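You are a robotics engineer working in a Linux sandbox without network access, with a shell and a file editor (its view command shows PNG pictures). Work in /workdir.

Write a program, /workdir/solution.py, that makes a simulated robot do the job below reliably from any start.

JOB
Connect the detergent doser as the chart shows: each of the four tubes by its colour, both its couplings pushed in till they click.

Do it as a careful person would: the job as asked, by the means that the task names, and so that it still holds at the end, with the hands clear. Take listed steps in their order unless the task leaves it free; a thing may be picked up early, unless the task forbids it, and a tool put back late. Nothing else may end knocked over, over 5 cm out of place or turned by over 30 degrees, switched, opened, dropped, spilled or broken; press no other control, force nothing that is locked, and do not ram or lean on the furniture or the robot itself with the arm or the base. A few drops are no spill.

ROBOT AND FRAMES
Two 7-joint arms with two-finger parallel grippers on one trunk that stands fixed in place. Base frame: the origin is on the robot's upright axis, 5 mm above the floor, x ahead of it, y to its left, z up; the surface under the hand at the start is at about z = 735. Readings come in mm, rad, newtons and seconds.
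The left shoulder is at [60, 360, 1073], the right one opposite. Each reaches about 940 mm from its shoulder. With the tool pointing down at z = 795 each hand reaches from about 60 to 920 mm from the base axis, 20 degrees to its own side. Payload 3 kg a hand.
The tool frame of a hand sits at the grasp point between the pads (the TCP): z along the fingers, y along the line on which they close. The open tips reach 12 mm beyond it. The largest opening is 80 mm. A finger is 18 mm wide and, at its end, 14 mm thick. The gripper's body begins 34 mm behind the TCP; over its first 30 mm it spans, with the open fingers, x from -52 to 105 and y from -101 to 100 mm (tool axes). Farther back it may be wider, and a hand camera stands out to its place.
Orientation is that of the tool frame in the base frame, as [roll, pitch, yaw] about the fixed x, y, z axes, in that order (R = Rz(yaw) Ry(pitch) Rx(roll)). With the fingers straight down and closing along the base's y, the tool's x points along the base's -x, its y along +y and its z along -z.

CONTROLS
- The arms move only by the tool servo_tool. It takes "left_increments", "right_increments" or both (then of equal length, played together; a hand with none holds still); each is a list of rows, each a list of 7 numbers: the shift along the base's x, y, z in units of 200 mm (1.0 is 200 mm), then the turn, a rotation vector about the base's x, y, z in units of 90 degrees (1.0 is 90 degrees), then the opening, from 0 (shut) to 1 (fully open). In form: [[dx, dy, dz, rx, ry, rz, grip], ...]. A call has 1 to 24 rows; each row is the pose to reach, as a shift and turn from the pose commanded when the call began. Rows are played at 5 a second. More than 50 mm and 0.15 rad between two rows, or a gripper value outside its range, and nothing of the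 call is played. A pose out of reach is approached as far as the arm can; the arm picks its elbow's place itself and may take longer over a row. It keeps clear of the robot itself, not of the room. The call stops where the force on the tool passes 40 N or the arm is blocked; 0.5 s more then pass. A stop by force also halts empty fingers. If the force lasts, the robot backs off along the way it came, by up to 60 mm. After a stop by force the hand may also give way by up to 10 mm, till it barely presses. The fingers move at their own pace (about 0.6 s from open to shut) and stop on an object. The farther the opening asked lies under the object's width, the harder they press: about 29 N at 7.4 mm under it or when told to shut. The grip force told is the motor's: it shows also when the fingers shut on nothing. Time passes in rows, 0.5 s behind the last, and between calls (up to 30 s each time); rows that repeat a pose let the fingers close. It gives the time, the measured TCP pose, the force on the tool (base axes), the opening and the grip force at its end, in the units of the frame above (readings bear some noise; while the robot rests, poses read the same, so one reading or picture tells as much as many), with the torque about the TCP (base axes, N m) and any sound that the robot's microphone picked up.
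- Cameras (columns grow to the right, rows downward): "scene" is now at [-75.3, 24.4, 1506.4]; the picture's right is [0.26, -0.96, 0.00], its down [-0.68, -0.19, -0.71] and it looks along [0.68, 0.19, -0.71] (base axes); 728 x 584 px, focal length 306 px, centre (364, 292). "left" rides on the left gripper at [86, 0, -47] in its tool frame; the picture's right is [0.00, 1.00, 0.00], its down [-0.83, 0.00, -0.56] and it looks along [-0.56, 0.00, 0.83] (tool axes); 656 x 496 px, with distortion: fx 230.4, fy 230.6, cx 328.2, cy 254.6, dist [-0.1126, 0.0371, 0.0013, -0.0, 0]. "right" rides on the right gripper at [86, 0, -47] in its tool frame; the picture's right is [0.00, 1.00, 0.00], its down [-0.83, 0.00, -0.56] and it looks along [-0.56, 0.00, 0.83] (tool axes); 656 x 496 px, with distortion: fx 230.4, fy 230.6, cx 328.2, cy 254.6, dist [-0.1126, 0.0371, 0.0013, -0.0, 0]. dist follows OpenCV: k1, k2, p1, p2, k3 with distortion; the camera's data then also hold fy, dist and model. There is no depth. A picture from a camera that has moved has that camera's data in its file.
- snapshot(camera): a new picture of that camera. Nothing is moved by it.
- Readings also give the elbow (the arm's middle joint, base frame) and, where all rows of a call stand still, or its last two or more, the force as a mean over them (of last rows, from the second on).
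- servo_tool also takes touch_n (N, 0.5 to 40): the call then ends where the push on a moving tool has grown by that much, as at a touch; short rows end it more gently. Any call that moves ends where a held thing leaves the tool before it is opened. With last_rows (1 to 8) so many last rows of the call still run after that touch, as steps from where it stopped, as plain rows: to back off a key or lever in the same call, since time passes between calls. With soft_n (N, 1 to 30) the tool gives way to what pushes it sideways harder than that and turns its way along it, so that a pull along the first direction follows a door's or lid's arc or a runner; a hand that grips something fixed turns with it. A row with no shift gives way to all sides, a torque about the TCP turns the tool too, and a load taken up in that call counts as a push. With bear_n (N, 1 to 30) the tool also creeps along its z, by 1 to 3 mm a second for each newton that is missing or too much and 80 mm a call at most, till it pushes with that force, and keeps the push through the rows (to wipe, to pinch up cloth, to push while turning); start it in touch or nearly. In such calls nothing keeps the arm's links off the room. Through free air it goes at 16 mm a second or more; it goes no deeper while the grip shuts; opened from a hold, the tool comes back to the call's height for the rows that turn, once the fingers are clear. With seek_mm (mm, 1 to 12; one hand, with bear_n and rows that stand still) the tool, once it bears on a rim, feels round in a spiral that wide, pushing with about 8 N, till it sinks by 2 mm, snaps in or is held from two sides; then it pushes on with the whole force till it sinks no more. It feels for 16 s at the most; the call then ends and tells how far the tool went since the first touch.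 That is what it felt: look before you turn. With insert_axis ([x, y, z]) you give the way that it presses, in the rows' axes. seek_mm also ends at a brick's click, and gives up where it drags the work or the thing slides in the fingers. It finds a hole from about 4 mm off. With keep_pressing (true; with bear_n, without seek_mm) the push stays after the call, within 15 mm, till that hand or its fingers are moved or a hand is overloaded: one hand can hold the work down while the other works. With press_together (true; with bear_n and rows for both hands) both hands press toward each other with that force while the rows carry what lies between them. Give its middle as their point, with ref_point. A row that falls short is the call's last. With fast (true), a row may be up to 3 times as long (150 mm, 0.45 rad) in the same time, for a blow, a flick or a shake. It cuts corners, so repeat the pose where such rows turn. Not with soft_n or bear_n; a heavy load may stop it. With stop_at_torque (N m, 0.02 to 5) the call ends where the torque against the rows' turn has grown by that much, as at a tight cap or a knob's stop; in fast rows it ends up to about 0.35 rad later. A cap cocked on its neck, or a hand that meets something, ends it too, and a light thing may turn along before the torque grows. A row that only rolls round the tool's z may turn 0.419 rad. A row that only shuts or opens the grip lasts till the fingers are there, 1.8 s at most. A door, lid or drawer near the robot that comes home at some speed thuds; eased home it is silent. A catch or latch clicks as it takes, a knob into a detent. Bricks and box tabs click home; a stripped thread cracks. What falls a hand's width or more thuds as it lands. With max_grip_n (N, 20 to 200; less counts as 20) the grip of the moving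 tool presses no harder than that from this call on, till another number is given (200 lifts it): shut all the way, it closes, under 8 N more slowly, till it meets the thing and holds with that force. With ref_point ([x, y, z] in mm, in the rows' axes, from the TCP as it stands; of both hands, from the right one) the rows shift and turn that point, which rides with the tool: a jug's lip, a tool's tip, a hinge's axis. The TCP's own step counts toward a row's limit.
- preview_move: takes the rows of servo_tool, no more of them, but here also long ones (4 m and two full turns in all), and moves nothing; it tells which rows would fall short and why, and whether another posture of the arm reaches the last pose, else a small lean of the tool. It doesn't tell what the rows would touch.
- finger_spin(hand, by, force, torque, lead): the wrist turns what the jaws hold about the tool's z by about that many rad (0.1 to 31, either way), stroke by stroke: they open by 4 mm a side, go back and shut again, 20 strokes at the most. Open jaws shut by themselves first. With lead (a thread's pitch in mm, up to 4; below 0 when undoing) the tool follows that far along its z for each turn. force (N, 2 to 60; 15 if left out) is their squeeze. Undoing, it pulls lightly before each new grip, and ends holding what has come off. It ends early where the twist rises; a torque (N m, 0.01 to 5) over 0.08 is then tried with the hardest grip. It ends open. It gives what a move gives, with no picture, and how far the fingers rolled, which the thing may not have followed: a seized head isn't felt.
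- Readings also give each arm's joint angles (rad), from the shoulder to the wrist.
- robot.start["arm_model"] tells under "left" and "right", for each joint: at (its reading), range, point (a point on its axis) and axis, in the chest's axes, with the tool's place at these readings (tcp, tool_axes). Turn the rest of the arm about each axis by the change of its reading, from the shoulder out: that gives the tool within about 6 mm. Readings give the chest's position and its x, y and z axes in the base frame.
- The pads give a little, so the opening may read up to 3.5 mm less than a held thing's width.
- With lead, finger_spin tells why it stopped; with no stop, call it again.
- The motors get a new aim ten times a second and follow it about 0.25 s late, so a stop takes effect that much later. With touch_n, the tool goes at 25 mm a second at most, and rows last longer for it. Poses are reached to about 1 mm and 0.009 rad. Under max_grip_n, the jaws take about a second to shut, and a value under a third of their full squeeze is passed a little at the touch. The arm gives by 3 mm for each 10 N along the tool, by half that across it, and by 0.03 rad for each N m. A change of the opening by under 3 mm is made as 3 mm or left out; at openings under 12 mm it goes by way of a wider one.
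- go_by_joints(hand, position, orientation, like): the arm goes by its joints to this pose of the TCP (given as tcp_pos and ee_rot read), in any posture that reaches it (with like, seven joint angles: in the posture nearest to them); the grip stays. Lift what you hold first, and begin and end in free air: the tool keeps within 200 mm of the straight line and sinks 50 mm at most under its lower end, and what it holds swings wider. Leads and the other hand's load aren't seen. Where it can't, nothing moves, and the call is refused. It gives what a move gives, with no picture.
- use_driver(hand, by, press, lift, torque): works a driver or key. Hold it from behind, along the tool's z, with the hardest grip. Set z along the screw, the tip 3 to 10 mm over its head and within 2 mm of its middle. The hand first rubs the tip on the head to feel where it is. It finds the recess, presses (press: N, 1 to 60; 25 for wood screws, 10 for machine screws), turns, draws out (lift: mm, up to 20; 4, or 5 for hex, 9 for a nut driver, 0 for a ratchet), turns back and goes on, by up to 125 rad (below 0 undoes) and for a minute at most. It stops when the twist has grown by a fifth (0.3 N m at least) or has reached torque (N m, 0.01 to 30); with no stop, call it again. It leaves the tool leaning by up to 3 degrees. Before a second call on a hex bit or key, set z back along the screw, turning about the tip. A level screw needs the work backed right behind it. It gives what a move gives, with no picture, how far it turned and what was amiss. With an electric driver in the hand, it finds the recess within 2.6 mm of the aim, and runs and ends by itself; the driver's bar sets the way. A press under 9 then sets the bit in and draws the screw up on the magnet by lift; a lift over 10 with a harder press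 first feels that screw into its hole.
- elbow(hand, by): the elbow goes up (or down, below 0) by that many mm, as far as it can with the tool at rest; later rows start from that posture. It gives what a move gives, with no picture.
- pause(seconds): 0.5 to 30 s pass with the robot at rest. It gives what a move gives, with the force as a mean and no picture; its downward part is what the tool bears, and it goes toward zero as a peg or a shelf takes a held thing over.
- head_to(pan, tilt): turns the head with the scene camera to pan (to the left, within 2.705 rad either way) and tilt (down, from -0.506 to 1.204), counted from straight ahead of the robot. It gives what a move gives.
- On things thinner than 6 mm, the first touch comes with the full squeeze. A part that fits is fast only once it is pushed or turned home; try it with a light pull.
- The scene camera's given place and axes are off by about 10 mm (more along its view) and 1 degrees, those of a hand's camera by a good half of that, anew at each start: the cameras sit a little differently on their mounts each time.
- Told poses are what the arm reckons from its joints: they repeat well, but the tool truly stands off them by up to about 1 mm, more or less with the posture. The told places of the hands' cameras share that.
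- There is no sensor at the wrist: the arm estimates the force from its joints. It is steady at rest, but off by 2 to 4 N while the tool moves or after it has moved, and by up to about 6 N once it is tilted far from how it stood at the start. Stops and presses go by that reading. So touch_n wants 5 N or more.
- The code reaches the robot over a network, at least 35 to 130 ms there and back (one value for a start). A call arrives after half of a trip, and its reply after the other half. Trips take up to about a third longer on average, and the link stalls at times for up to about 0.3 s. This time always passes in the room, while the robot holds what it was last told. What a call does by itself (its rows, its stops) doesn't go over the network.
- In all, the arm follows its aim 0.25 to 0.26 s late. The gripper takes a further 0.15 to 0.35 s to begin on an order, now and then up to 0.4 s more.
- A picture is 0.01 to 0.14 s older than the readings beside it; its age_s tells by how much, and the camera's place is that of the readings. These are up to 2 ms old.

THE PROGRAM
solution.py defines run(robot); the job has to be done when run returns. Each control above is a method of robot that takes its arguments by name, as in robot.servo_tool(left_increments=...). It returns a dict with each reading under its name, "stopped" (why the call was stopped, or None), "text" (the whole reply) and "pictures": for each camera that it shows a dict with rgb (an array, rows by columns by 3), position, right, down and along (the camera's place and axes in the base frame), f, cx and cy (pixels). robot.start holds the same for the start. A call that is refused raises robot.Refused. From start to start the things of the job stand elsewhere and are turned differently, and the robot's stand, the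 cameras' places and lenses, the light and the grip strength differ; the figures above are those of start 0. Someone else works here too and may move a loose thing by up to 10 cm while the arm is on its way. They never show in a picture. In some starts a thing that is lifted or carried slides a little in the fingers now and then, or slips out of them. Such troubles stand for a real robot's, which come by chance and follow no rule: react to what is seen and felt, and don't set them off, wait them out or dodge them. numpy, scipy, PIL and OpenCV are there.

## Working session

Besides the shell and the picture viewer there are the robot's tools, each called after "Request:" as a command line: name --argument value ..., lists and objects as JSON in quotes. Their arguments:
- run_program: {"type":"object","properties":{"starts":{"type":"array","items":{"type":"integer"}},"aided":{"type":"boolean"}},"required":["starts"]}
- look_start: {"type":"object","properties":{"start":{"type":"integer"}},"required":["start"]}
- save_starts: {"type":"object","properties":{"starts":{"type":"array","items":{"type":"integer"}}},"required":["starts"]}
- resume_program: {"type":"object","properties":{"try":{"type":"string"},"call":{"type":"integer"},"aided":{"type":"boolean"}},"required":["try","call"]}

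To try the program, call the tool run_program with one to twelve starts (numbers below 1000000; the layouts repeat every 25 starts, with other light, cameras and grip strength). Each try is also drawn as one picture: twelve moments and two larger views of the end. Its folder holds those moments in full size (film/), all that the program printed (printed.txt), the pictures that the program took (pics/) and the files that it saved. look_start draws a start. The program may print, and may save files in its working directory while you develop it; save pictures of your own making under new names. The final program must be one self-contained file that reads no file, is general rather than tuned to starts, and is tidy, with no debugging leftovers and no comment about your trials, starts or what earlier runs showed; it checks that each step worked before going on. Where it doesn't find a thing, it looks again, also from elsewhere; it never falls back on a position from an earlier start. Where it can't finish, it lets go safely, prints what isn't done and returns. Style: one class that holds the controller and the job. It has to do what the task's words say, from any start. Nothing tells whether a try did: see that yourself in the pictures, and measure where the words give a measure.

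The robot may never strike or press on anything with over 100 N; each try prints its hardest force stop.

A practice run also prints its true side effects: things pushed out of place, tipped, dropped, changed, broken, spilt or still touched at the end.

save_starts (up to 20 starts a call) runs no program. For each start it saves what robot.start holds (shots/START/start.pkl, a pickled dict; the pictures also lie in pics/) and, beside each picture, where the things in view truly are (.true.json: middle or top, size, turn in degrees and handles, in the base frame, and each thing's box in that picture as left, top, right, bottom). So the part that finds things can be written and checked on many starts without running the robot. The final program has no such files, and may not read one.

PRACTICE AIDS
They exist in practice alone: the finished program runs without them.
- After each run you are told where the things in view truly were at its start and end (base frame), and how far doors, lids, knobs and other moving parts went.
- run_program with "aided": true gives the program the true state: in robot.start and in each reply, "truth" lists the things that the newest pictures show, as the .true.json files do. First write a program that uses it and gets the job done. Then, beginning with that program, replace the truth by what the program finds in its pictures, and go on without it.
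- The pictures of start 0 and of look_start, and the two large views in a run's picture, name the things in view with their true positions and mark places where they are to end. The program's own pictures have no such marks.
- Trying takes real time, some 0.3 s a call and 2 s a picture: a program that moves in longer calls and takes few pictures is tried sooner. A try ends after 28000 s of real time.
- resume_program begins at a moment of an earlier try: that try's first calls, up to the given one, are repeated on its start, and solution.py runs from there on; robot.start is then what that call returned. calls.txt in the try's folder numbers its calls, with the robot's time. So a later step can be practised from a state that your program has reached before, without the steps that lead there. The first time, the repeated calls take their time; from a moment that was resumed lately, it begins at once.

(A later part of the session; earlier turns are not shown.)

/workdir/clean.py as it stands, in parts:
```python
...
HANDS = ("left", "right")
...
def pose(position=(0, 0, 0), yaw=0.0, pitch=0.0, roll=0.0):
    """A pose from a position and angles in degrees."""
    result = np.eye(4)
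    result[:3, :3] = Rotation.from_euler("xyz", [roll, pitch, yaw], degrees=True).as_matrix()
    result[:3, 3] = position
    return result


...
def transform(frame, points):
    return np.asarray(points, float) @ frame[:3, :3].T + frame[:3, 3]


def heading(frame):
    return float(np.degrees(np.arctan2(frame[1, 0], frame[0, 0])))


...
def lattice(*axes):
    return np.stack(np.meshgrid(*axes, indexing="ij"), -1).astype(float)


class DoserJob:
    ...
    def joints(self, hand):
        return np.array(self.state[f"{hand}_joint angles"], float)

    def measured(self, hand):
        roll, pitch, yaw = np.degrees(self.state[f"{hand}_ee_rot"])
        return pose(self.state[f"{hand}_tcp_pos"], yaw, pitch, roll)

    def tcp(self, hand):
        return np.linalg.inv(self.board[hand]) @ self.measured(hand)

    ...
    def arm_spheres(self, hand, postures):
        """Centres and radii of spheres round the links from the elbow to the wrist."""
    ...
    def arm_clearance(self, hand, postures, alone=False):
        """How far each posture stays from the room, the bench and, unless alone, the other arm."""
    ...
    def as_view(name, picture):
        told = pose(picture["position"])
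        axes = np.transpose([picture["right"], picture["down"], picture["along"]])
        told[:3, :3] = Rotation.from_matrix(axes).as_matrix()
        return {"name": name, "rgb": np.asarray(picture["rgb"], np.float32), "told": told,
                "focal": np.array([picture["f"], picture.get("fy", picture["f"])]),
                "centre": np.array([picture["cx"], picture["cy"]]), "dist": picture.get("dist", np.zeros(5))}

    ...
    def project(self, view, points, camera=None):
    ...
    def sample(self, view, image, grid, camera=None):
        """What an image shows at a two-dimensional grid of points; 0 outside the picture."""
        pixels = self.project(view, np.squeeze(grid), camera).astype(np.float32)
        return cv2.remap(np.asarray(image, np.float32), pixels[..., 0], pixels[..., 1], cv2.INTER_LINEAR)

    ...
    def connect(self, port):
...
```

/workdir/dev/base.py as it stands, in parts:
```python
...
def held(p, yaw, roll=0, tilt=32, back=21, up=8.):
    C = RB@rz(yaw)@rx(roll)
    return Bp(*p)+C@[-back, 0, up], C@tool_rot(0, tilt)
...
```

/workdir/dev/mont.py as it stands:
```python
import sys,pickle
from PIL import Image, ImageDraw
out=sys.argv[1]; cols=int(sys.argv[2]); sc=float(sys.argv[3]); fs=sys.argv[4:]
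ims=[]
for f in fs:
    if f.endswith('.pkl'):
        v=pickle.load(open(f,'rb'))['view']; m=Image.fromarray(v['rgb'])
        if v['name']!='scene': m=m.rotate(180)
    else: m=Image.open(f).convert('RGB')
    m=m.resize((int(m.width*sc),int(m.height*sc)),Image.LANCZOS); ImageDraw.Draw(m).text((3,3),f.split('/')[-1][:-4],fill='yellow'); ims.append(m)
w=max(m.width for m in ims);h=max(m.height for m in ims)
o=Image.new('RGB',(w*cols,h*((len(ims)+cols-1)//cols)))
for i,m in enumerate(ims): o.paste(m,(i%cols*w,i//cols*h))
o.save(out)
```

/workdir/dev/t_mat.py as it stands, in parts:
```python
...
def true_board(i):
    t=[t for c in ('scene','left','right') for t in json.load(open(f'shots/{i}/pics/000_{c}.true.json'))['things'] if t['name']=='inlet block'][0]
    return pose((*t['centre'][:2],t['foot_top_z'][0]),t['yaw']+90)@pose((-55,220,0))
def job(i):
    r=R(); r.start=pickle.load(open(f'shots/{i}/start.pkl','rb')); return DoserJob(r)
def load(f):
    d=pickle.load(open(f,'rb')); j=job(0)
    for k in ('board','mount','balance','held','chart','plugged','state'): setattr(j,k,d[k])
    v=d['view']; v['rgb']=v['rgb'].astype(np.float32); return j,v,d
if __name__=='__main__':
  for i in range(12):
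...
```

```bash
cd /workdir; cat > dev/tr.sh <<'E'
#!/bin/bash
# tr.sh run from to [q]
awk -v a=$2 -v b=$3 '{n=substr($1,2)+0} n>=a&&n<=b' /workdir/runs/$1/trace.txt | { [ -z "$4" ] && sed 's/ q\[[^]]*\]//' || cat; } | sed "s/the commanded pose[^'\"]*//; s/(the readings are from after the stop)//; s/the force on the tool //; s/'stopped': .stopped//; s/ hand)/)/; s/  */ /g" | cut -c1-250
E
chmod +x dev/tr.sh; dev/tr.sh 007_start1 14 30 q; echo; head -22 runs/007_start2/printed.txt | cut -c1-150; cat > dev/truth.py <<'E'
exec(open('dev/t_mat.py').read().split("if __name__")[0])
import glob
run=sys.argv[1]; names=sys.argv[2].split(','); last={}
fs=sorted(glob.glob(f'runs/{run}/v*.pkl')); B=pickle.load(open(fs[-1],'rb'))['board']['left']
i=int(run.split('start')[1])%25
if i<12: print('board error',{h:(np.linalg.inv(true_board(i))@b)[:3,3] for h,b in pickle.load(open(fs[-1],'rb'))['board'].items()})
for f in fs:
    d=pickle.load(open(f,'rb'))
    for n in names:
        c=[transform(np.linalg.inv(B),t['centre']).round().astype(int).tolist()+([round(t['yaw']+90-heading(B))] if 'coupl' not in n else [t['tilt']]) for t in d['truth'] or [] if n in t['name']]
        if c and c!=last.get(n): print(f.split('/')[-1],n,c); last[n]=c
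E
python3 dev/truth.py 007_start2 softener,detergent
```

```text
#14 snap right calibrate
#15 t20.0 go_by r p[-130.4 -169.6 220. ] F[-0.4 -1.9 0.1] gap 80.1/0.1 q[1.36, 0.51, -0.83, 2.05, -0.07, 0.25, 0.78] dq 0.03
#16 snap right calibrate
#17 t22.6 go_by r p[-179. -480.5 280.4] F[ 0.7 -0.3 -0.6] gap 80.1/0.1 q[0.5, -0.09, -0.41, 2.31, -0.04, 0.75, 0.21] dq 0.00
#18 t24.8 go_by r p[-384.2 -650. 366.2] F[0.3 0.3 0.5] gap 80.1/0.1 q[-0.36, -0.69, -0.0, 2.58, 0.0, 1.25, -0.36] dq 0.01
#19 t27.3 go_by l p[-332.9 139.9 410.9] F[ 1.3 -0.8 2.1] gap 80.1/0.1 q[0.26, -0.57, -0.15, 2.4, 0.05, 1.26, 0.1] { (left): the arm was blocked (forearm on something outside); ', 'stops so far': 1, 'stopped (left hand)': 'the arm was blocked (forearm

blue [-157.  221.    8.] 91 [(0.71, 'left', 0)]
DETERGENT left snap [0.9 0.2 0.1]
draw_aside: stopped (left hand): the arm was blocked (forearm on something outside); the commanded pose is now the measured one
draw_aside: stopped (left hand): the arm was blocked (forearm on something outside); the commanded pose is now the measured one
draw_aside: stopped (left hand): the arm was blocked (forearm on something outside); the commanded pose is now the measured one
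draw_aside: stopped (left hand): the arm was blocked; the commanded pose is now the measured one
pink [ -64. -191.    8.] -90 []
pink [ -91. -187.    8.] -104 [(1.0, 'left', 0)]
PUMP 2 IN left snap [ 1.7 -0.1 -0.9]
pink [-57. 174.   8.] 37 [(0.89, 'left', 0)]
connect: the pink coupling did not click into SOFTENER
pink [-52. 167.   8.] -1 [(0.79, 'left', 0)]
connect: the pink coupling is not where it was seen
pink [-53. 167.   8.] -1 [(0.8, 'left', 0)]
connect: the pink coupling is not where it was seen
pink [-52. 166.   8.] -1 [(0.82, 'left', 0)]
connect: the pink coupling is not where it was seen
blue [-184.  -57.    8.] -94 [(0.96, 'left', 0)]
seek [-19.5  -1.2  16.6] None
connect: the blue coupling did not click into PUMP 1 IN
blue [-65.  45.   8.] -21 [(0.99, 'left', 0)]
connect: stopped in row 4 (left hand): the force on the tool passed its limit at 55 N (the readings are from after the stop); the commanded pose is no
board error {'left': array([-2.1, -0.9, -0.1]), 'right': array([-3.1, -0.3, -0.7])}
v003_right_calibrate.pkl softener [[43, 165, 71, -1]]
v021_left_calibrate.pkl detergent [[43, 266, 71, -1]]
v088_left_find.pkl detergent [[44, 266, 71, -1]]
v105_left_connect.pkl softener [[44, 165, 71, -1]]
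v113_left_find.pkl softener [[-3, 164, 71, 0]]
v142_left_connect.pkl softener [[-2, 164, 71, 1]]
v146_left_connect.pkl softener [[9, 164, 76, 1]]
v152_left_find.pkl softener [[-3, 164, 71, 1]]
v170_left_confirm.pkl softener [[-2, 170, 74, 1]]
v174_left_find.pkl softener [[-3, 164, 71, 0]]
v177_left_confirm.pkl softener [[-2, 170, 75, 1]]
v181_left_find.pkl softener [[-2, 163, 71, 1]]
v186_left_find.pkl softener [[-2, 163, 71, 0]]
v189_left_confirm.pkl softener [[-2, 169, 74, 1]]
v217_left_find.pkl softener [[-2, 163, 71, 0]]
v231_left_connect.pkl softener [[4, 160, 71, 6]]
```

View /workdir/runs/007_start1/film.png

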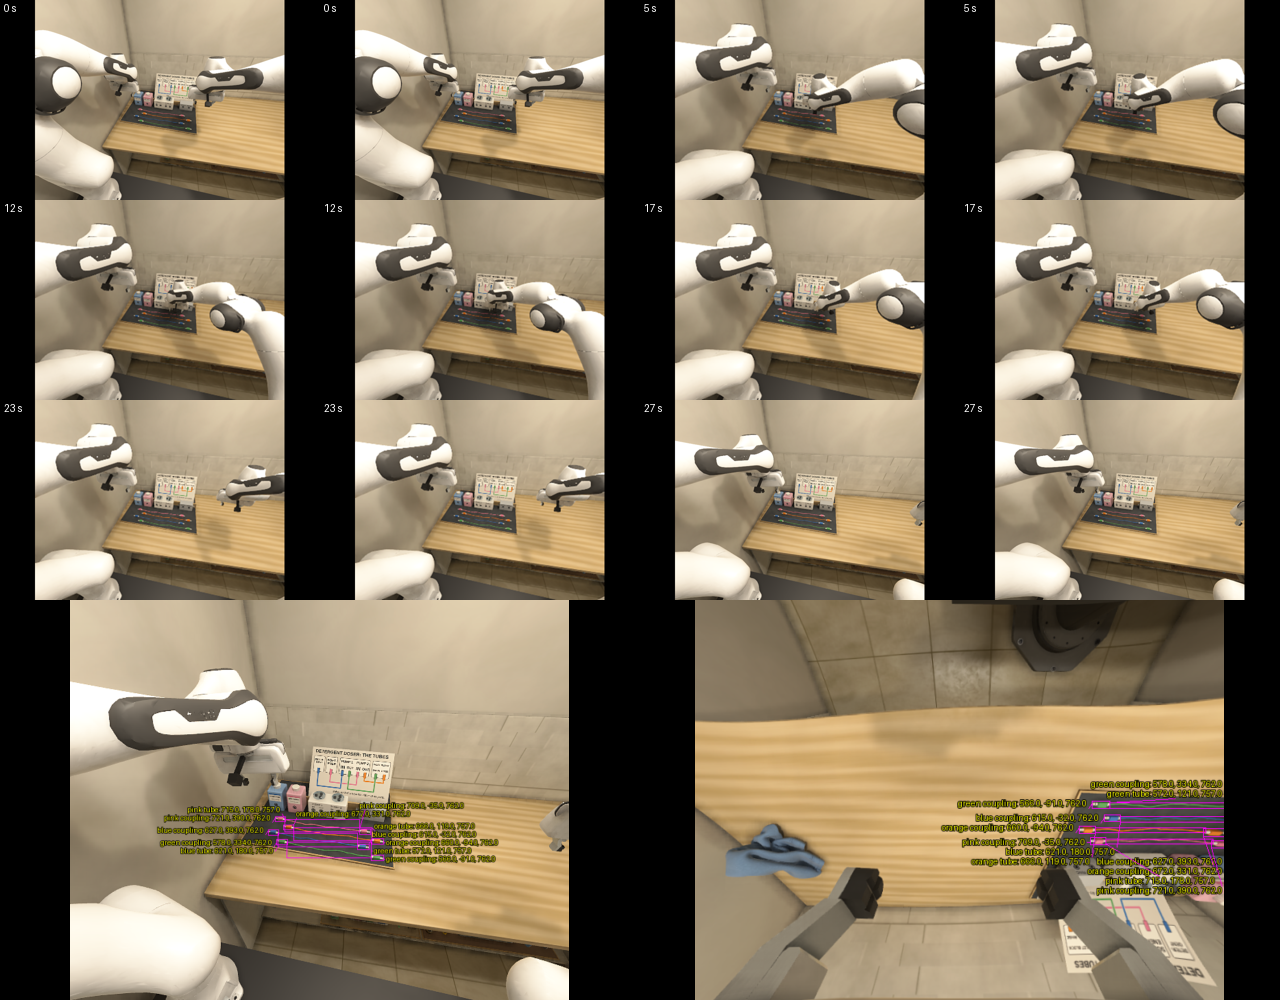

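```bash
cd /workdir && dev/tr.sh 007_start2 44 66 q; grep -h -i "blocked" runs/00[23]*/printed.txt | cut -c1-300; cat dev/wall.py; python3 dev/wall.py; python3 dev/mont.py pics/a.png 4 0.55 shots/{0,1,2,3,4,5,6,7,8,9,10,11}/pics/000_scene.png
```

```text
#44 snap left grasp
#45 t62.2 servo l p[-85.9 254.3 62. ] F[ 2.6 -1.2 -0.4] gap 15.3/33.0 q[1.24, 1.21, -1.11, 2.27, 2.07, 0.44, -1.3] 
#46 t63.0 servo l p[-76.9 262.2 61. ] F[ 1.5 -3.1 -0.1] gap 15.3/32.9 q[1.23, 1.25, -1.1, 2.23, 2.04, 0.4, -1.29] 
#47 t64.7 servo l p[-42.6 261.7 49.5] F[ 0.7 -2.3 0.9] gap 15.3/32.5 q[1.15, 1.31, -1.08, 2.11, 1.98, 0.4, -1.22] 
#48 snap left connect
#49 t66.6 servo l p[-28.8 262. 49.6] F[-2.9 -2.9 0.4] gap 15.3/33.7 q[1.12, 1.32, -1.08, 2.07, 1.94, 0.4, -1.18] {'touch_n': 14} 
#50 t68.3 servo l p[-23. 262.1 49.6] F[-13.3 -2.6 0.2] gap 15.3/33.3 q[1.1, 1.32, -1.08, 2.05, 1.92, 0.4, -1.17] 
#51 t69.5 servo l p[-20.6 262.1 49.6] F[-13.6 -2. 2.5] gap 15.3/33.0 q[1.1, 1.32, -1.08, 2.04, 1.92, 0.4, -1.16] {'heard': 'snap'}
#52 t70.3 servo l p[-20.6 262.2 49.6] F[ 0.6 -0.3 -0.5] gap 15.3/32.3 q[1.1, 1.32, -1.08, 2.05, 1.92, 0.4, -1.17] 
#53 t71.6 servo l p[-20.6 262.2 49.6] F[ 0.8 -0.6 -0.3] gap 26.3/0.0 q[1.1, 1.32, -1.08, 2.05, 1.92, 0.4, -1.17] 
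#54 t73.8 servo l p[-75.1 219.9 114.7] F[ 2.4 -0.6 -0.1] gap 26.3/0.1 q[1.35, 1.14, -1.18, 2.29, 1.76, 0.36, -1.06] 
#55 t75.9 go_by l p[-108.1 178.3 149.3] F[ 0.2 -0.4 -1.9] gap 26.3/0.0 q[1.1, 0.38, -1.09, 2.37, 0.92, 0.58, -0.54] dq 0.05
#56 t77.7 go_by l p[-153.2 197.6 245.4] F[-0.5 -0.7 -1. ] gap 26.3/0.0 q[0.91, -0.21, -1.05, 2.43, 0.28, 0.8, -0.15] { (left): the arm was blocked (forearm on something outside); ', 'stops so far': 1, 'stopped (left hand)': 'the arm was blocked (fore
#57 t79.5 go_by l p[-156. 194.4 247.3] F[ 0.2 1. -0.5] gap 26.3/0.0 q[0.8, -0.18, -0.93, 2.43, 0.32, 0.83, -0.18] { (left): the arm was blocked (forearm on something outside); ', 'hardest press of base, trunk or arm so far': '42 N', 'stops so far': 2
#58 t81.4 go_by l p[-163.9 189.5 259.7] F[-0.3 0.2 -0.7] gap 26.3/0.1 q[0.66, -0.21, -0.79, 2.43, 0.34, 0.87, -0.19] { (left): the arm was blocked (forearm on something outside); ', 'hardest press of base, trunk or arm so far': '42 N', 'stops so far'
#59 t82.6 go_by l p[-177.4 183.2 285. ] F[-1. -0.9 -1.6] gap 26.3/0.0 q[0.59, -0.28, -0.71, 2.44, 0.31, 0.94, -0.17] { (left): the arm was blocked; ', 'hardest press of base, trunk or arm so far': '42 N', 'stops so far': 4, 'stopped (left hand)': 'th
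#60 t84.6 go_by l p[-95.1 -20.3 200.1] F[-1.2 0. -0.7] gap 26.3/0.1 q[0.34, 0.35, -0.04, 1.89, 0.1, 1.06, 0.36] {'hardest press of base, trunk or arm so far': '42 N', 'stops so far': 4} dq 0.00
#61 snap left find
#62 t86.8 go_by l p[ -65.6 -187.4 100.4] F[ 1.1 -0.1 0. ] gap 26.3/0.1 q[0.55, 0.69, -0.01, 1.69, -0.17, 0.63, 0.78] {'hardest press of base, trunk or arm so far': '42 N', 'stops so far': 4} dq 0.01
#63 snap left confirm
#64 t88.8 servo l p[ -41.2 -188.3 65.7] F[ 0.4 -0.2 0.4] gap 0.0/23.9 q[0.53, 0.81, -0.01, 1.58, -0.16, 0.62, 0.76] {'hardest press of base, trunk or arm so far': '42 N', 'stops so far': 4}
#65 t90.8 servo l p[ -40.3 -188.2 15.8] F[ 1.2 -0.7 0. ] gap 0.0/23.6 q[0.53, 0.91, -0.02, 1.54, -0.16, 0.56, 0.77] {'hardest press of base, trunk or arm so far': '42 N', 'stops so far': 4}
#66 t94.5 servo l p[ -64.5 -182.1 100.6] F[ 0.6 -1.2 -1.8] gap 0.0/24.3 q[0.65, 0.7, -0.13, 1.66, -0.1, 0.69, 1.1] {'hardest press of base, trunk or arm so far': '42 N', 'stops so far': 4}
move left [600. 430. 860.] err [ 1.2 -6.9 -0.6] [ 0.08 -0.06 -0.33] F [-0.2, -1.2, -1.5] gap 80.2 0.2 stop stopped in row 6 (left hand): the arm was blocked (forearm on something outside); the commanded pose is now the measured one t 29.0 q [-0.73  0.43  0.47  2.19 -2.36  0.05  2.08]
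move left [ 363.64  380.82 1124.  ] err [111.96   8.78 -89.8 ] [-0.01  5.41  0.04] F [-0.7, -1.0, 0.0] gap 28.1 0.0 stop stopped in row 5 (left hand): the arm was blocked (forearm on something outside); the commanded pose is now the measured one t 44.2 q [-2.38  0.43  2.35  2.47 -0.33  1.11  0.29]
import sys,json; sys.path.insert(0,'dev')
from cam import *
ims=[]
for i in range(12):
    d=pickle.load(open(f'shots/{i}/start.pkl','rb')); d['pictures']={'left':d['pictures']['left']}; pickle.dump(d,open('/tmp/t.pkl','wb'))
    v=V('/tmp/t.pkl')
    t=[t for c in ('scene','left','right') for t in json.load(open(f'shots/{i}/pics/000_{c}.true.json'))['things'] if t['name']=='inlet block'][0]
    a=np.radians(t['yaw']+90); U=np.array([np.cos(a),np.sin(a),0]); W=np.array([-np.sin(a),np.cos(a),0])
    O=np.array(t['centre'])-12.5*U+220*W; O[2]=t['foot_top_z'][0]-9
    ra,rb=(-500,-140),(-300,520)
    ims.append(grid(v.rect(O,-W,-U,ra,rb,1.2),ra,rb,1.2,50))
save('pics/b.png',np.vstack([np.hstack(ims[:6]),np.hstack(ims[6:])]))
```

View /workdir/pics/a.png

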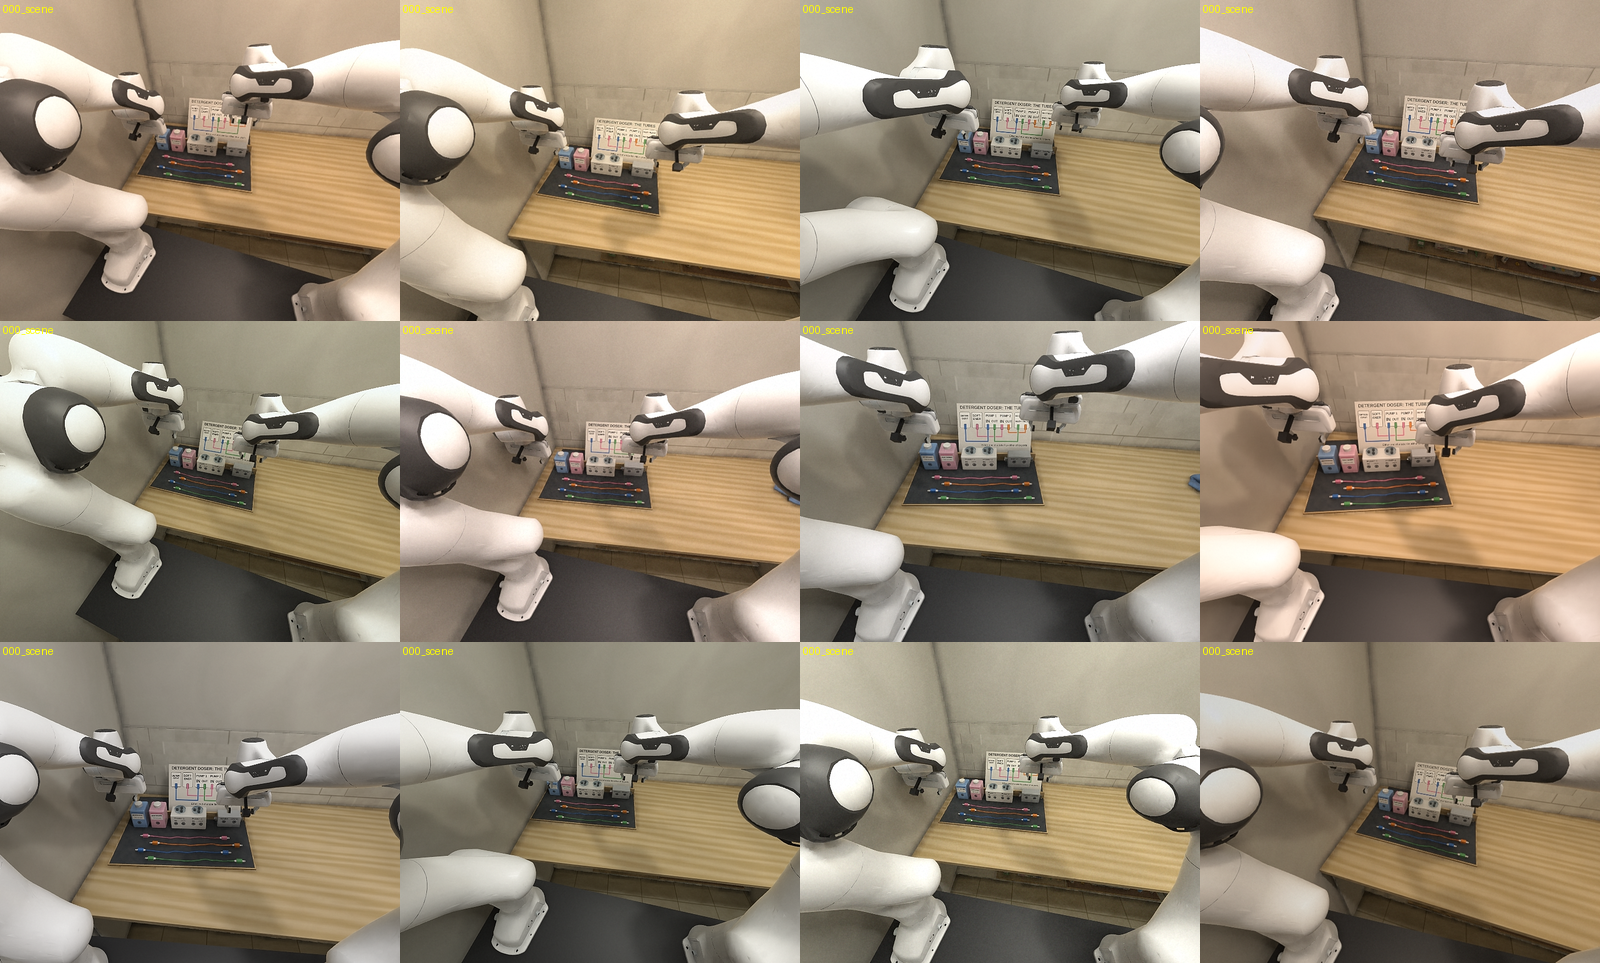

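```bash
cd /workdir && cat > /tmp/t.py <<'E'
exec(open('dev/t_mat.py').read().split("if __name__")[0])
for i,q in [(1,[0.26,-0.57,-0.15,2.4,0.05,1.26,0.1]),(2,[0.91,-0.21,-1.05,2.43,0.28,0.8,-0.15]),(2,[0.8,-0.18,-0.93,2.43,0.32,0.83,-0.18]),(2,[0.66,-0.21,-0.79,2.43,0.34,0.87,-0.19]),(2,[0.59,-0.28,-0.71,2.44,0.31,0.94,-0.17]),(0,[-0.73,0.43,0.47,2.19,-2.36,0.05,2.08]),(0,[-2.38,0.43,2.35,2.47,-0.33,1.11,0.29])]:
    j=job(i); q=np.array([q]); c,r=j.arm_spheres('left',q); print(i,'spheres x',c[0,:,0],'y+r',c[0,:,1]+r); 
    j.board={h:true_board(i) for h in HANDS}; print('    clearance',j.arm_clearance('left',q,True))
m=job(0).robot.start['arm_model']['left']; print(np.array(m['point']),np.array(m['axis']).round(2).tolist(),m['at'],m['range'])
for i in range(12):
    j=job(i); q=j.joints('left')[None]; c,r=j.arm_spheres('left',q); print(i,q.round(2).tolist(),'y+r',c[0,:,1]+r, j.measured('left')[:3,3], 'board corners',transform(true_board(i),[(-239,355,0),(200,355,0)])[:,:2].ravel())
ims=[]
for i in range(12):
    j=job(i); v=j.as_view('scene',j.robot.start['pictures']['scene']); z=true_board(i)[2,3]-9
    g=lattice(np.arange(1200,-100,-2.5),np.arange(800,-200,-2.5),[z]); im=j.sample(v,v['rgb'],g,v['told'])[...,::-1].astype(np.uint8).copy()
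    for y in (400,500,600): cv2.line(im,(int((800-y)/2.5),0),(int((800-y)/2.5),600),(0,0,255),1)
    for x in (0,500,1000): cv2.line(im,(0,int((1200-x)/2.5)),(600,int((1200-x)/2.5)),(0,0,255),1)
    ims.append(im[:,:280])
cv2.imwrite('pics/a.png',np.vstack([np.hstack(ims[:6]),np.hstack(ims[6:])]))
E
python3 /tmp/t.py
```

```text
1 spheres x [-104.9  -28.   -42.6   95.6  177.9  258.9  343.6  353.1] y+r [463.6 514.2 405.6 446.4 401.4 333.6 317.3 404. ]
    clearance [-11.4]
2 spheres x [ 19.5  93.6 107.7 239.4 315.1 393.8 463.4 439. ] y+r [471.8 539.7 432.4 501.  470.2 417.6 413.3 491.5]
    clearance [-36.8]
2 spheres x [ 20.5  95.1 108.4 240.6 316.7 396.  465.6 439.7] y+r [460.4 527.7 419.7 488.2 459.3 408.6 406.1 484. ]
    clearance [-24.7]
2 spheres x [  7.8  82.2  95.1 228.  306.5 388.1 460.2 434.4] y+r [460.2 527.7 419.7 488.6 460.2 410.1 407.9 485. ]
    clearance [-25.9]
2 spheres x [-12.7  61.8  72.7 207.2 287.4 370.4 445.2 423.3] y+r [468.4 535.5 427.8 495.  464.3 411.8 407.4 485. ]
    clearance [-35.6]
0 spheres x [158.1 217.  248.6 360.6 388.2 408.2 450.9 511.1] y+r [507.8 578.2 475.  555.5 566.5 568.9 580.5 554.5]
    clearance [-46.7]
0 spheres x [-35.4  44.1  42.3 183.8 252.5 319.3 392.  407.7] y+r [511.  571.6 466.6 518.3 470.8 400.4 381.5 467.9]
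    clearance [-73.]
[[ 60.  360.    0. ]
 [ 60.  360.    0. ]
 [-50.1 333.2 295. ]
 [ 25.4 348.3 324.5]
 [374.2 422.1 159.8]
 [374.2 422.1 159.8]
 [460.  440.7  52.6]] [[0.0, 0.0, -1.0], [-0.24, 0.97, 0.0], [0.35, 0.08, -0.93], [-0.2, 0.98, 0.01], [-0.78, -0.17, 0.6], [-0.21, 0.98, 0.0], [0.0, -0.0, 1.0]] [-0.23841, -0.36687, 0.03892, 2.58204, 0.01449, 0.92799, -0.21136] [[-2.86234, 2.86234], [-1.72788, 1.72788], [-2.86234, 2.86234], [0.10472, 3.03687], [-2.86234, 2.86234], [-0.57596, 3.12414], [-3.64774, 2.07694]]
0 [[-0.24, -0.37, 0.04, 2.58, 0.01, 0.93, -0.21]] y+r [393.1 464.2 356.5 438.8 422.8 383.9 396.4 482.6] [ 459.8  440.7 1025.6] board corners [417.  572.2 854.3 610.4]
1 [[-0.06, -0.11, -0.03, 2.26, -0.0, 1.0, -0.09]] y+r [417.6 481.6 372.  438.9 413.5 365.  368.5 456.2] [ 560.1  404.  1051.6] board corners [553.2 523.9 992.  508.6]
2 [[0.04, -0.65, 0.02, 2.55, 0.01, 1.25, 0.05]] y+r [428.3 481.  371.1 418.1 381.5 322.  314.4 402.3] [ 411.   337.9 1123.6] board corners [441.5 532.1 878.1 578. ]
3 [[0.01, -0.35, -0.02, 2.44, -0.0, 1.06, 0.0]] y+r [421.7 479.  369.  424.2 392.  336.9 333.7 421.7] [ 490.7  360.8 1075.4] board corners [551. 488. 990. 488.]
4 [[-0.14, -0.29, 0.01, 2.24, 0.0, 1.18, -0.13]] y+r [407.6 474.5 365.5 437.8 417.  373.4 381.4 468.7] [ 521.1  420.1 1124.2] board corners [458.1 582.4 896.8 597.7]
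5 [[-0.32, -0.36, 0.03, 2.56, 0.01, 0.94, -0.3]] y+r [385.1 461.8 356.4 449.4 440.2 408.4 427.2 511.7] [ 457.2  478.  1032.5] board corners [429.5 529.1 866.1 575. ]
6 [[-0.07, -0.34, 0.01, 2.42, 0.0, 1.06, -0.06]] y+r [413.1 474.  364.2 426.3 398.7 348.1 349.5 437.4] [ 496.5  382.4 1077.3] board corners [408.8 514.5 843.6 575.6]
7 [[0.02, -0.57, -0.01, 2.52, -0.01, 1.19, 0.02]] y+r [423.9 480.4 370.4 424.2 391.  334.8 330.6 418.6] [ 434.5  357.1 1109.2] board corners [367.6 482.2 799.9 558.4]
8 [[-0.01, -0.03, -0.0, 2.21, 0.0, 0.96, -0.01]] y+r [419.9 477.8 367.8 424.2 392.9 338.7 336.4 424.4] [ 582.7  365.2 1032.4] board corners [443.1 454.4 881.8 469.7]
9 [[-0.02, -0.56, -0.05, 2.54, -0.03, 1.16, -0.05]] y+r [416.7 479.  369.3 433.6 405.8 355.1 356.3 444.2] [ 434.2  388.9 1098.4] board corners [490.  590.2 927.3 628.4]
10 [[-0.3, -0.33, 0.04, 2.47, 0.01, 1.0, -0.28]] y+r [389.6 465.2 359.2 449.5 439.5 406.8 425.  509.9] [ 477.1  473.7 1054.9] board corners [539.1 549.4 977.8 564.7]
11 [[0.01, -0.24, 0.0, 2.28, 0.0, 1.1, 0.01]] y+r [420.5 476.6 366.6 419.8 386.9 331.  327.1 415.1] [ 533.6  354.5 1091.9] board corners [560.3 429.5 996.  376. ]
```

View /workdir/pics/a.png

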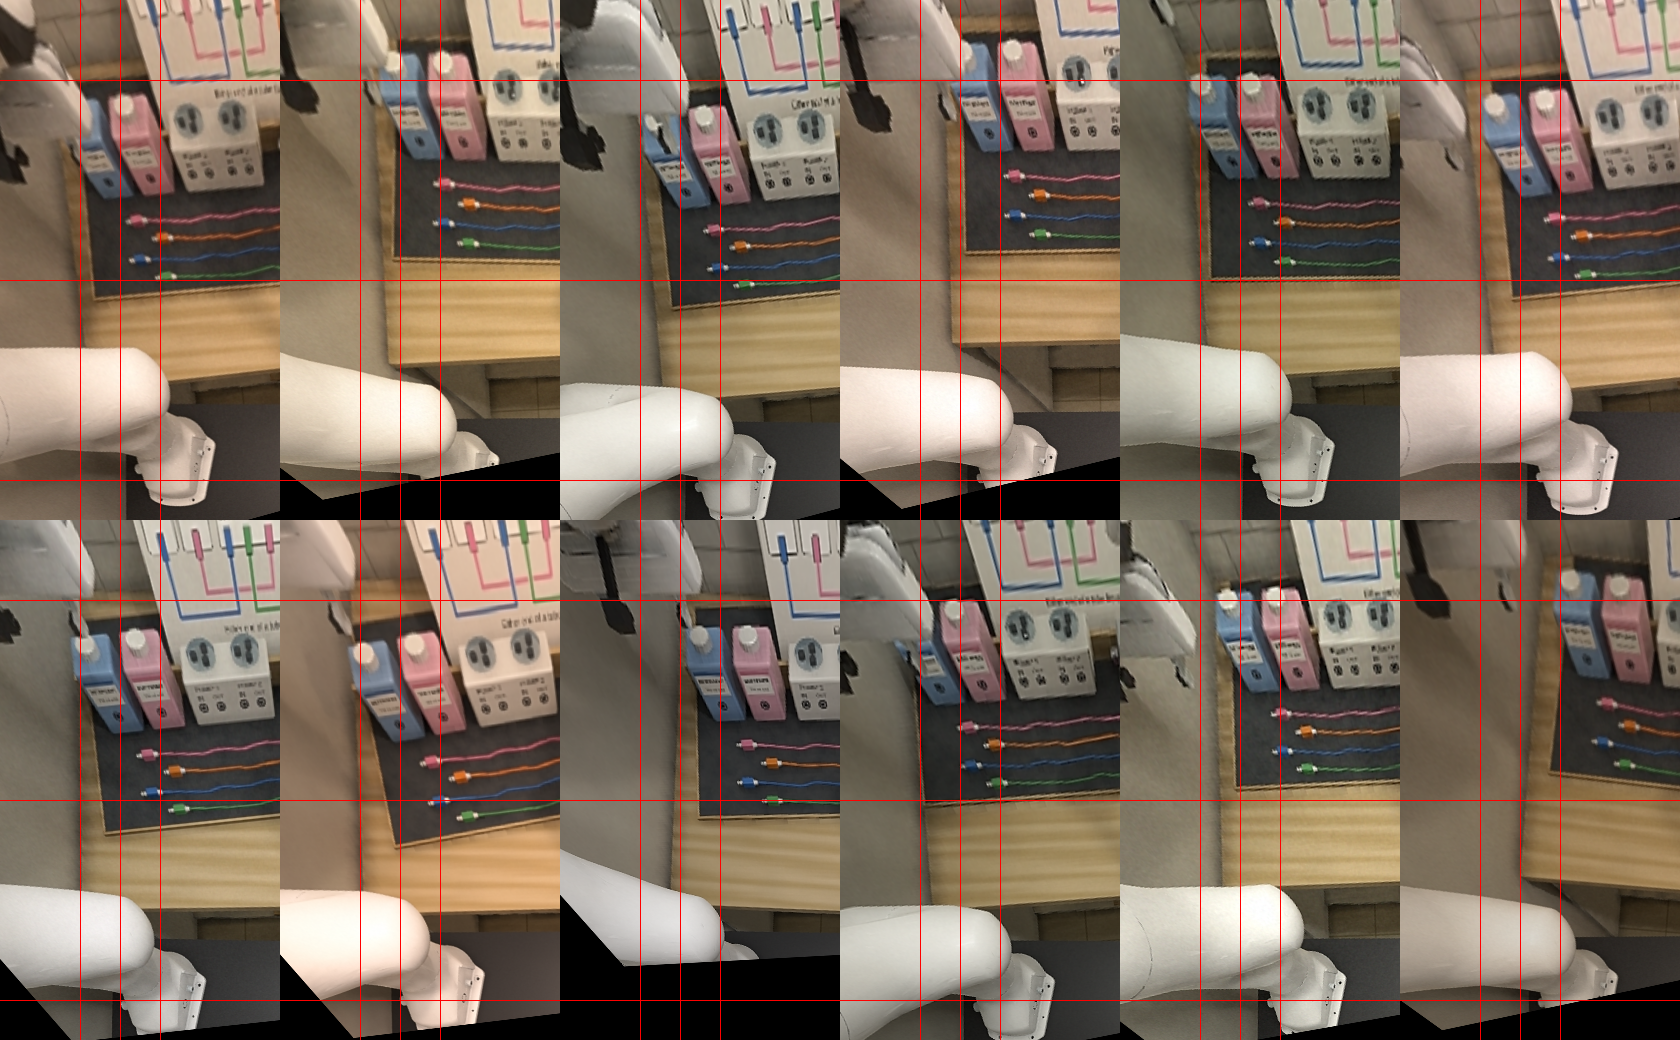

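```bash
cd /workdir && sed -i "s|s/ hand)/)/;|s/ hand)/)/; s/'hardest press[^N]*N',\\\\? \\\\?//; s/'stops so far': [0-9]*,\\\\? \\\\?//;|" dev/tr.sh; dev/tr.sh 007_start2 92 113; python3 dev/truth.py 007_start2 "pink coupling" | sed -n '1p;6,16p'; echo; dev/tr.sh 007_start3 168 192; dev/tr.sh 007_start3 224 238;  python3 dev/truth.py 007_start3 "orange coupling" | sed -n '1p;$p' ; python3 dev/truth.py 007_start3 "orange coupling" | tail -12
```

```text
#92 t136.0 servo l p[-62.8 170.7 45.9] F[ 3. -2.3 -0.3] gap 30.2/0.0 {}
#93 t137.8 servo l p[-62.5 170.6 16.8] F[ 2.9 -2.5 0.6] gap 30.2/0.0 {'touch_n': 9} {}
#94 t139.7 servo l p[-62.8 170.8 16.6] F[ 3. -2. 1.5] gap 16.0/33.4 {}
#95 snap left grasp
#96 t142.7 servo l p[-76.2 164.9 62.1] F[ 1.7 -1.9 -0.1] gap 16.0/33.0 {}
#97 t144.5 servo l p[-42.9 164.7 50.5] F[ 1.6 -1.6 0.1] gap 16.0/33.0 {}
#98 snap left connect
#99 t146.3 servo l p[-28.2 165.3 50.3] F[-0.3 -1.5 -0.4] gap 16.0/32.4 {'touch_n': 14} {}
#100 t148.1 servo l p[-22.9 165.3 51.4] F[-13.7 -1.2 3. ] gap 16.0/33.1 {}
#101 t149.3 servo l p[-22.7 165.3 51.3] F[-19.2 -1.7 5.6] gap 16.0/32.9 {}
#102 t150.4 servo l p[-22.6 165.3 51.4] F[-26.4 -2.4 6.3] gap 16.0/33.1 {}
#103 t151.4 servo l p[-22.5 165.3 51.4] F[-33.4 -1.5 6.6] gap 16.0/33.0 {}
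#104 t152.2 servo l p[-22.5 165.3 51.3] F[ 0.3 -1.2 -0.1] gap 16.0/32.7 {}
#105 snap left connect
#106 t154.8 servo l p[-69.9 164.8 51.2] F[ 9.2 -1.5 0.4] gap 16.0/32.6 {}
#107 t155.9 servo l p[-71.3 164.8 49.7] F[ 4.3 -1.2 0.5] gap 16.0/33.3 {'touch_n': 9} { in row 3 (left): changed by as much as was asked; 's line, as far along as the tool got", 'stopped in row 3 (left hand)': "the force on the tool changed by as muc
#108 t157.4 servo l p[-72.1 165.7 50.7] F[ 2.8 -0.9 0.6] gap 25.9/0.1 {}
#109 t159.0 servo l p[-76.5 166.7 115.8] F[ 3. -1.9 -0.1] gap 25.9/0.1 {}
#110 t160.8 go_by l p[-85.3 130.4 150.3] F[ 0.5 -0.7 -1.4] gap 25.9/0.1 {} dq 0.01
#111 t162.5 go_by l p[-116.4 158.4 218.1] F[-0.7 -0.1 -0.4] gap 25.9/0.0 {} dq 0.06
#112 t164.5 go_by l p[-95.1 150.9 199.9] F[ 0.7 -0.6 -0.4] gap 25.9/0.2 {} dq 0.01
#113 snap left find
board error {'left': array([-2.1, -0.9, -0.1]), 'right': array([-3.1, -0.3, -0.7])}
v088_left_find.pkl pink coupling [[-53, 178, 9, 83], [-6, -26, 42, 90]]
v095_left_grasp.pkl pink coupling [[-53, 177, 9, 81], [-6, -26, 42, 90]]
v098_left_connect.pkl pink coupling [[-32, 165, 43, 82], [-6, -26, 42, 90]]
v105_left_connect.pkl pink coupling [[-11, 165, 44, 82], [-6, -26, 42, 90]]
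v113_left_find.pkl pink coupling [[-60, 165, 41, 92], [-6, -26, 42, 90]]
v131_left_find.pkl pink coupling [[-60, 165, 41, 93], [-6, -26, 42, 90]]
v142_left_connect.pkl pink coupling [[-59, 163, 41, 93], [-6, -26, 42, 90]]
v146_left_connect.pkl pink coupling [[-53, 163, 55, 85], [-6, -26, 42, 90]]
v152_left_find.pkl pink coupling [[-60, 163, 41, 94], [-6, -26, 42, 91]]
v170_left_confirm.pkl pink coupling [[-60, 166, 44, 94], [-6, -26, 42, 91]]
v174_left_find.pkl pink coupling [[-60, 163, 41, 94], [-6, -26, 42, 91]]

#168 snap right connect
#169 t260.0 servo r p[ -1.8 -247.7 49.6] F[-8.2 -0.7 2.9] gap 15.7/34.9 {'touch_n': 14} 
#170 t261.8 servo r p[ 4.7 -247.9 50.2] F[-17.7 -4.2 3.8] gap 15.4/34.8 
#171 t262.9 servo r p[ 4.9 -247.9 50.2] F[-24.3 -4.6 5.3] gap 15.4/34.5 
#172 t264.1 servo r p[ 5.1 -247.8 50.2] F[-31.9 -6.6 8.1] gap 15.4/34.9 
#173 t264.9 servo r p[ 5.1 -247.8 50.1] F[-0.9 -1.4 -1.1] gap 15.4/35.2 
#174 snap right connect
#175 t268.1 servo r p[ -68. -248.4 50.1] F[ 6.2 -1.2 -3.8] gap 15.4/34.6 
#176 t269.2 servo r p[ -68.1 -248.4 50. ] F[ 5.4 0.1 -2.8] gap 15.4/34.9 {'touch_n': 9} { in row 3 (right): changed by as much as was asked; 's line, as far along as the tool got", 'stopped in row 3 (right hand)': "the force on the tool changed by as
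#177 t271.1 servo r p[ -69.1 -247.6 49.9] F[ 2.2 0.1 -1.9] gap 25.5/0.0 
#178 t272.7 servo r p[ -77. -246.8 113.9] F[ 3.1 -0.3 -1.6] gap 25.5/0.1 
#179 t274.9 go_by r p[ -95.1 -189.6 199.9] F[ 1.7 1.4 -1.7] gap 25.5/0.1 dq 0.03
#180 snap right find
#181 t277.1 go_by r p[ -51.8 -257.8 94.5] F[ 3.2 0.4 -1.4] gap 25.5/0.1 dq 0.01
#182 snap right confirm
#183 t279.1 go_by r p[ -95.7 -189.8 199.5] F[ 0.6 1.3 -2.8] gap 25.5/0.0 dq 0.01
#184 snap right find
#185 t281.3 go_by r p[ -51.4 -258.1 95.1] F[ 1.3 1.8 -2.8] gap 25.5/0.0 dq 0.01
#186 snap right confirm
#187 t283.4 go_by r p[ -95.5 -190.3 199.7] F[ 1.3 1. -1.5] gap 25.5/0.1 dq 0.02
#188 snap right find
#189 t285.6 go_by r p[ -51.7 -257.6 94.9] F[ 0.9 1.1 -0.3] gap 25.5/0.1 dq 0.01
#190 snap right confirm
#191 t288.1 go_by r p[-172.6 -499.5 303.7] F[ 1.7 2. -2.3] gap 25.5/0.0 dq 0.10
#192 t290.0 go_by r p[-414.8 -609. 365.4] F[ 0.2 1.8 -0.7] gap 25.5/0.0 dq 0.00
#224 t344.0 servo r p[ -63.6 -193.2 63.6] F[-7.6 3.5 1.4] gap 15.4/35.7 
#225 t344.7 servo r p[ -49.9 -191. 62.6] F[-5.3 5. 0.4] gap 15.4/34.8 
#226 t346.2 servo r p[ -27.8 -191.2 59.5] F[ 1. 1.7 -1.1] gap 15.4/34.9 { in row 5 (right): passed its limit at 116 N ; ', '1, the hardest at 116 N', 'stopped in row 5 (right hand)': 'the force on the tool passed its limit at 116 N (the readings are 
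#227 t348.7 servo r p[ -68.6 -190.7 58.9] F[ 4.9 1.8 -2.5] gap 15.4/35.2 {'1, the hardest at 116 N'}
#228 t351.2 servo r p[ -69.7 -185.8 24.7] F[ 2.4 5.1 -0.4] gap 15.4/35.1 {'touch_n': 9} { in row 9 (right): changed by as much as was asked; 's line, as far along as the tool got", '1, the hardest at 116 N', 'stopped in row 9 (right hand)': "the forc
#229 t352.8 servo r p[ -70. -184.8 24.5] F[-0.5 5.9 -0.9] gap 25.8/0.1 {'1, the hardest at 116 N'}
#230 t354.7 servo r p[ -74.5 -186.2 114.1] F[ 2.7 -0. -2. ] gap 26.3/0.0 {'1, the hardest at 116 N'}
#231 t356.9 go_by r p[ -94.8 -189.9 199.5] F[ 0.6 0.6 -1.3] gap 26.3/0.1 {'1, the hardest at 116 N'} dq 0.02
#232 snap right find
#233 t359.1 go_by r p[ -67.5 -189.2 94.5] F[ 2.2 -0.4 -0.6] gap 26.3/0.1 {'1, the hardest at 116 N'} dq 0.01
#234 snap right confirm
#235 t361.0 servo r p[ -67.7 -188.8 48.2] F[ 2.5 -0.1 2.5] gap 30.5/0.2 {'1, the hardest at 116 N'}
#236 t362.4 servo r p[ -68.8 -186.1 41.1] F[-0.2 -0.6 4.7] gap 30.5/1.1 {'touch_n': 9} { in row 5 (right): changed by as much as was asked; 's line, as far along as the tool got", '1, the hardest at 116 N', 'stopped in row 5 (right hand)': "the force
#237 t364.2 servo r p[ -74.5 -189.2 110.9] F[ 0.9 0.2 -2.9] gap 30.2/0.0 {'1, the hardest at 116 N'}
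#238 t366.1 go_by r p[ -95.1 -189.8 199.9] F[ 1.9 2.5 -1.5] gap 30.2/0.2 {'1, the hardest at 116 N'} dq 0.02
board error {'left': array([-1.5,  0.2, -0.5]), 'right': array([-1.6, -0.3, -0.1])}
v246_right_find.pkl orange coupling [[-7, -67, 43, 91], [-33, -230, 41, 98]]
v074_left_find.pkl orange coupling [[-124, -94, 9, 90], [-170, -517, 0, 90]]
v144_left_grasp.pkl orange coupling [[-123, -94, 9, 90], [-170, -517, 0, 90]]
v147_left_connect.pkl orange coupling [[-29, -67, 43, 90], [-184, -406, 1, 85]]
v158_right_find.pkl orange coupling [[-7, -68, 43, 90], [-188, -399, 1, 85]]
v168_right_connect.pkl orange coupling [[-7, -68, 43, 90], [-6, -248, 44, 85]]
v174_right_connect.pkl orange coupling [[-7, -67, 43, 90], [14, -248, 44, 85]]
v180_right_find.pkl orange coupling [[-7, -67, 43, 90], [-59, -249, 44, 85]]
v205_left_connect.pkl orange coupling [[-7, -67, 43, 91], [-59, -249, 44, 85]]
v217_right_find.pkl orange coupling [[-7, -67, 43, 91], [-59, -249, 44, 86]]
v232_right_find.pkl orange coupling [[-7, -67, 43, 91], [-33, -231, 43, 92]]
v239_right_find.pkl orange coupling [[-7, -67, 43, 91], [-33, -230, 41, 97]]
v246_right_find.pkl orange coupling [[-7, -67, 43, 91], [-33, -230, 41, 98]]
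```

```bash
cd /workdir && cat > dev/t_hand.py <<'E'
exec(open('dev/t_mat.py').read().split("if __name__")[0])
import glob
def cases(pat):
    for f in sorted(glob.glob(pat)):
        j,v,d=load(f); h=v['name']
        if j.held[h] is None or not d['truth']: continue
        T=j.tcp(h)@np.linalg.inv(j.held[h]); W=np.linalg.inv(j.board[h]@T)
        t=min([t for t in d['truth'] if 'coupling' in t['name']],key=lambda t:np.linalg.norm(transform(W,t['centre'])))
        yield f,j,v,T,t['name'].split()[0],transform(W,t['centre'])-[6.5,0,0],90-t['tilt']+np.degrees(np.arcsin(T[2,0]))
def crop(j,v,T,txt,z=4):
    c=j.project(v,transform(T,(-14,0,0))).astype(int); im=v['rgb'][c[1]-42:c[1]+42,c[0]-34:c[0]+34][::-1,::-1,::-1]
    im=cv2.resize(np.clip(im*1.7,0,255).astype(np.uint8),None,fx=z,fy=z,interpolation=cv2.INTER_CUBIC); cv2.putText(im,txt,(2,14),0,.5,(0,255,255)); return im,c
def sheet(ims,n=6,out='pics/a.png'):
    ims=ims+[0*ims[0]]*(-len(ims)%n); cv2.imwrite(out,np.vstack([np.hstack(ims[k:k+n]) for k in range(0,len(ims),n)]))
if __name__=='__main__':
  ims=[]
  for f,j,v,T,col,e,p in cases('runs/007*/v*connect.pkl'):
    if np.abs(e).max()>10: continue
    print(f[5:20],col,e,round(p,1)); ims.append(crop(j,v,T,f'{f[14:20]} {e.round(0)} p{p:.0f}')[0])
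  sheet(ims[:24])
E
python3 dev/t_hand.py
```

```text
007_start2/v048 blue [ 0.4  0.3 -0. ] -0.0
007_start2/v079 pink [-1.2 -0.6  0.7] -0.2
007_start2/v098 pink [-2.8  0.1  1.2] 8.0
007_start2/v105 pink [-3.   0.2  1.4] 8.0
007_start2/v142 blue [-0.3  0.1  0.9] -0.2
007_start2/v206 orange [ 0.2 -0.3  1.1] 0.1
007_start2/v227 green [ 0.5  0.7 -0.2] 0.3
007_start2/v271 green [ 0.6 -0.6  1.5] 0.1
007_start3/v047 blue [ 0.7 -0.   1.6] -0.2
007_start3/v092 pink [ 0.1 -0.8  0.8] -0.1
007_start3/v109 pink [-0.4 -0.1  1.6] -1.0
007_start3/v129 blue [ 0.9 -0.4  0.7] 0.2
007_start3/v147 orange [-0.4 -0.4  0.9] 0.1
007_start3/v168 orange [-2.  -0.1  0.9] 5.0
007_start3/v174 orange [-1.9  0.1  0.8] 4.9
007_start3/v205 green [-0.1 -0.2  1.6] 0.0
007_start9/v047 blue [-0.8  0.1  0. ] 0.3
007_start9/v093 pink [-0.6  0.1 -0.1] 0.1
007_start9/v110 pink [-0.6  1.   0.1] -0.1
007_start9/v130 blue [-1.   0.5  1.7] -3.0
007_start9/v149 orange [-1.2  0.9  0.7] 0.2
007_start9/v171 orange [-2.1  0.7  1.4] 5.1
007_start9/v192 green [-0.9  0.1  0.3] 0.0
007_start9/v213 green [-0.  -0.2  0.1] 0.0
```

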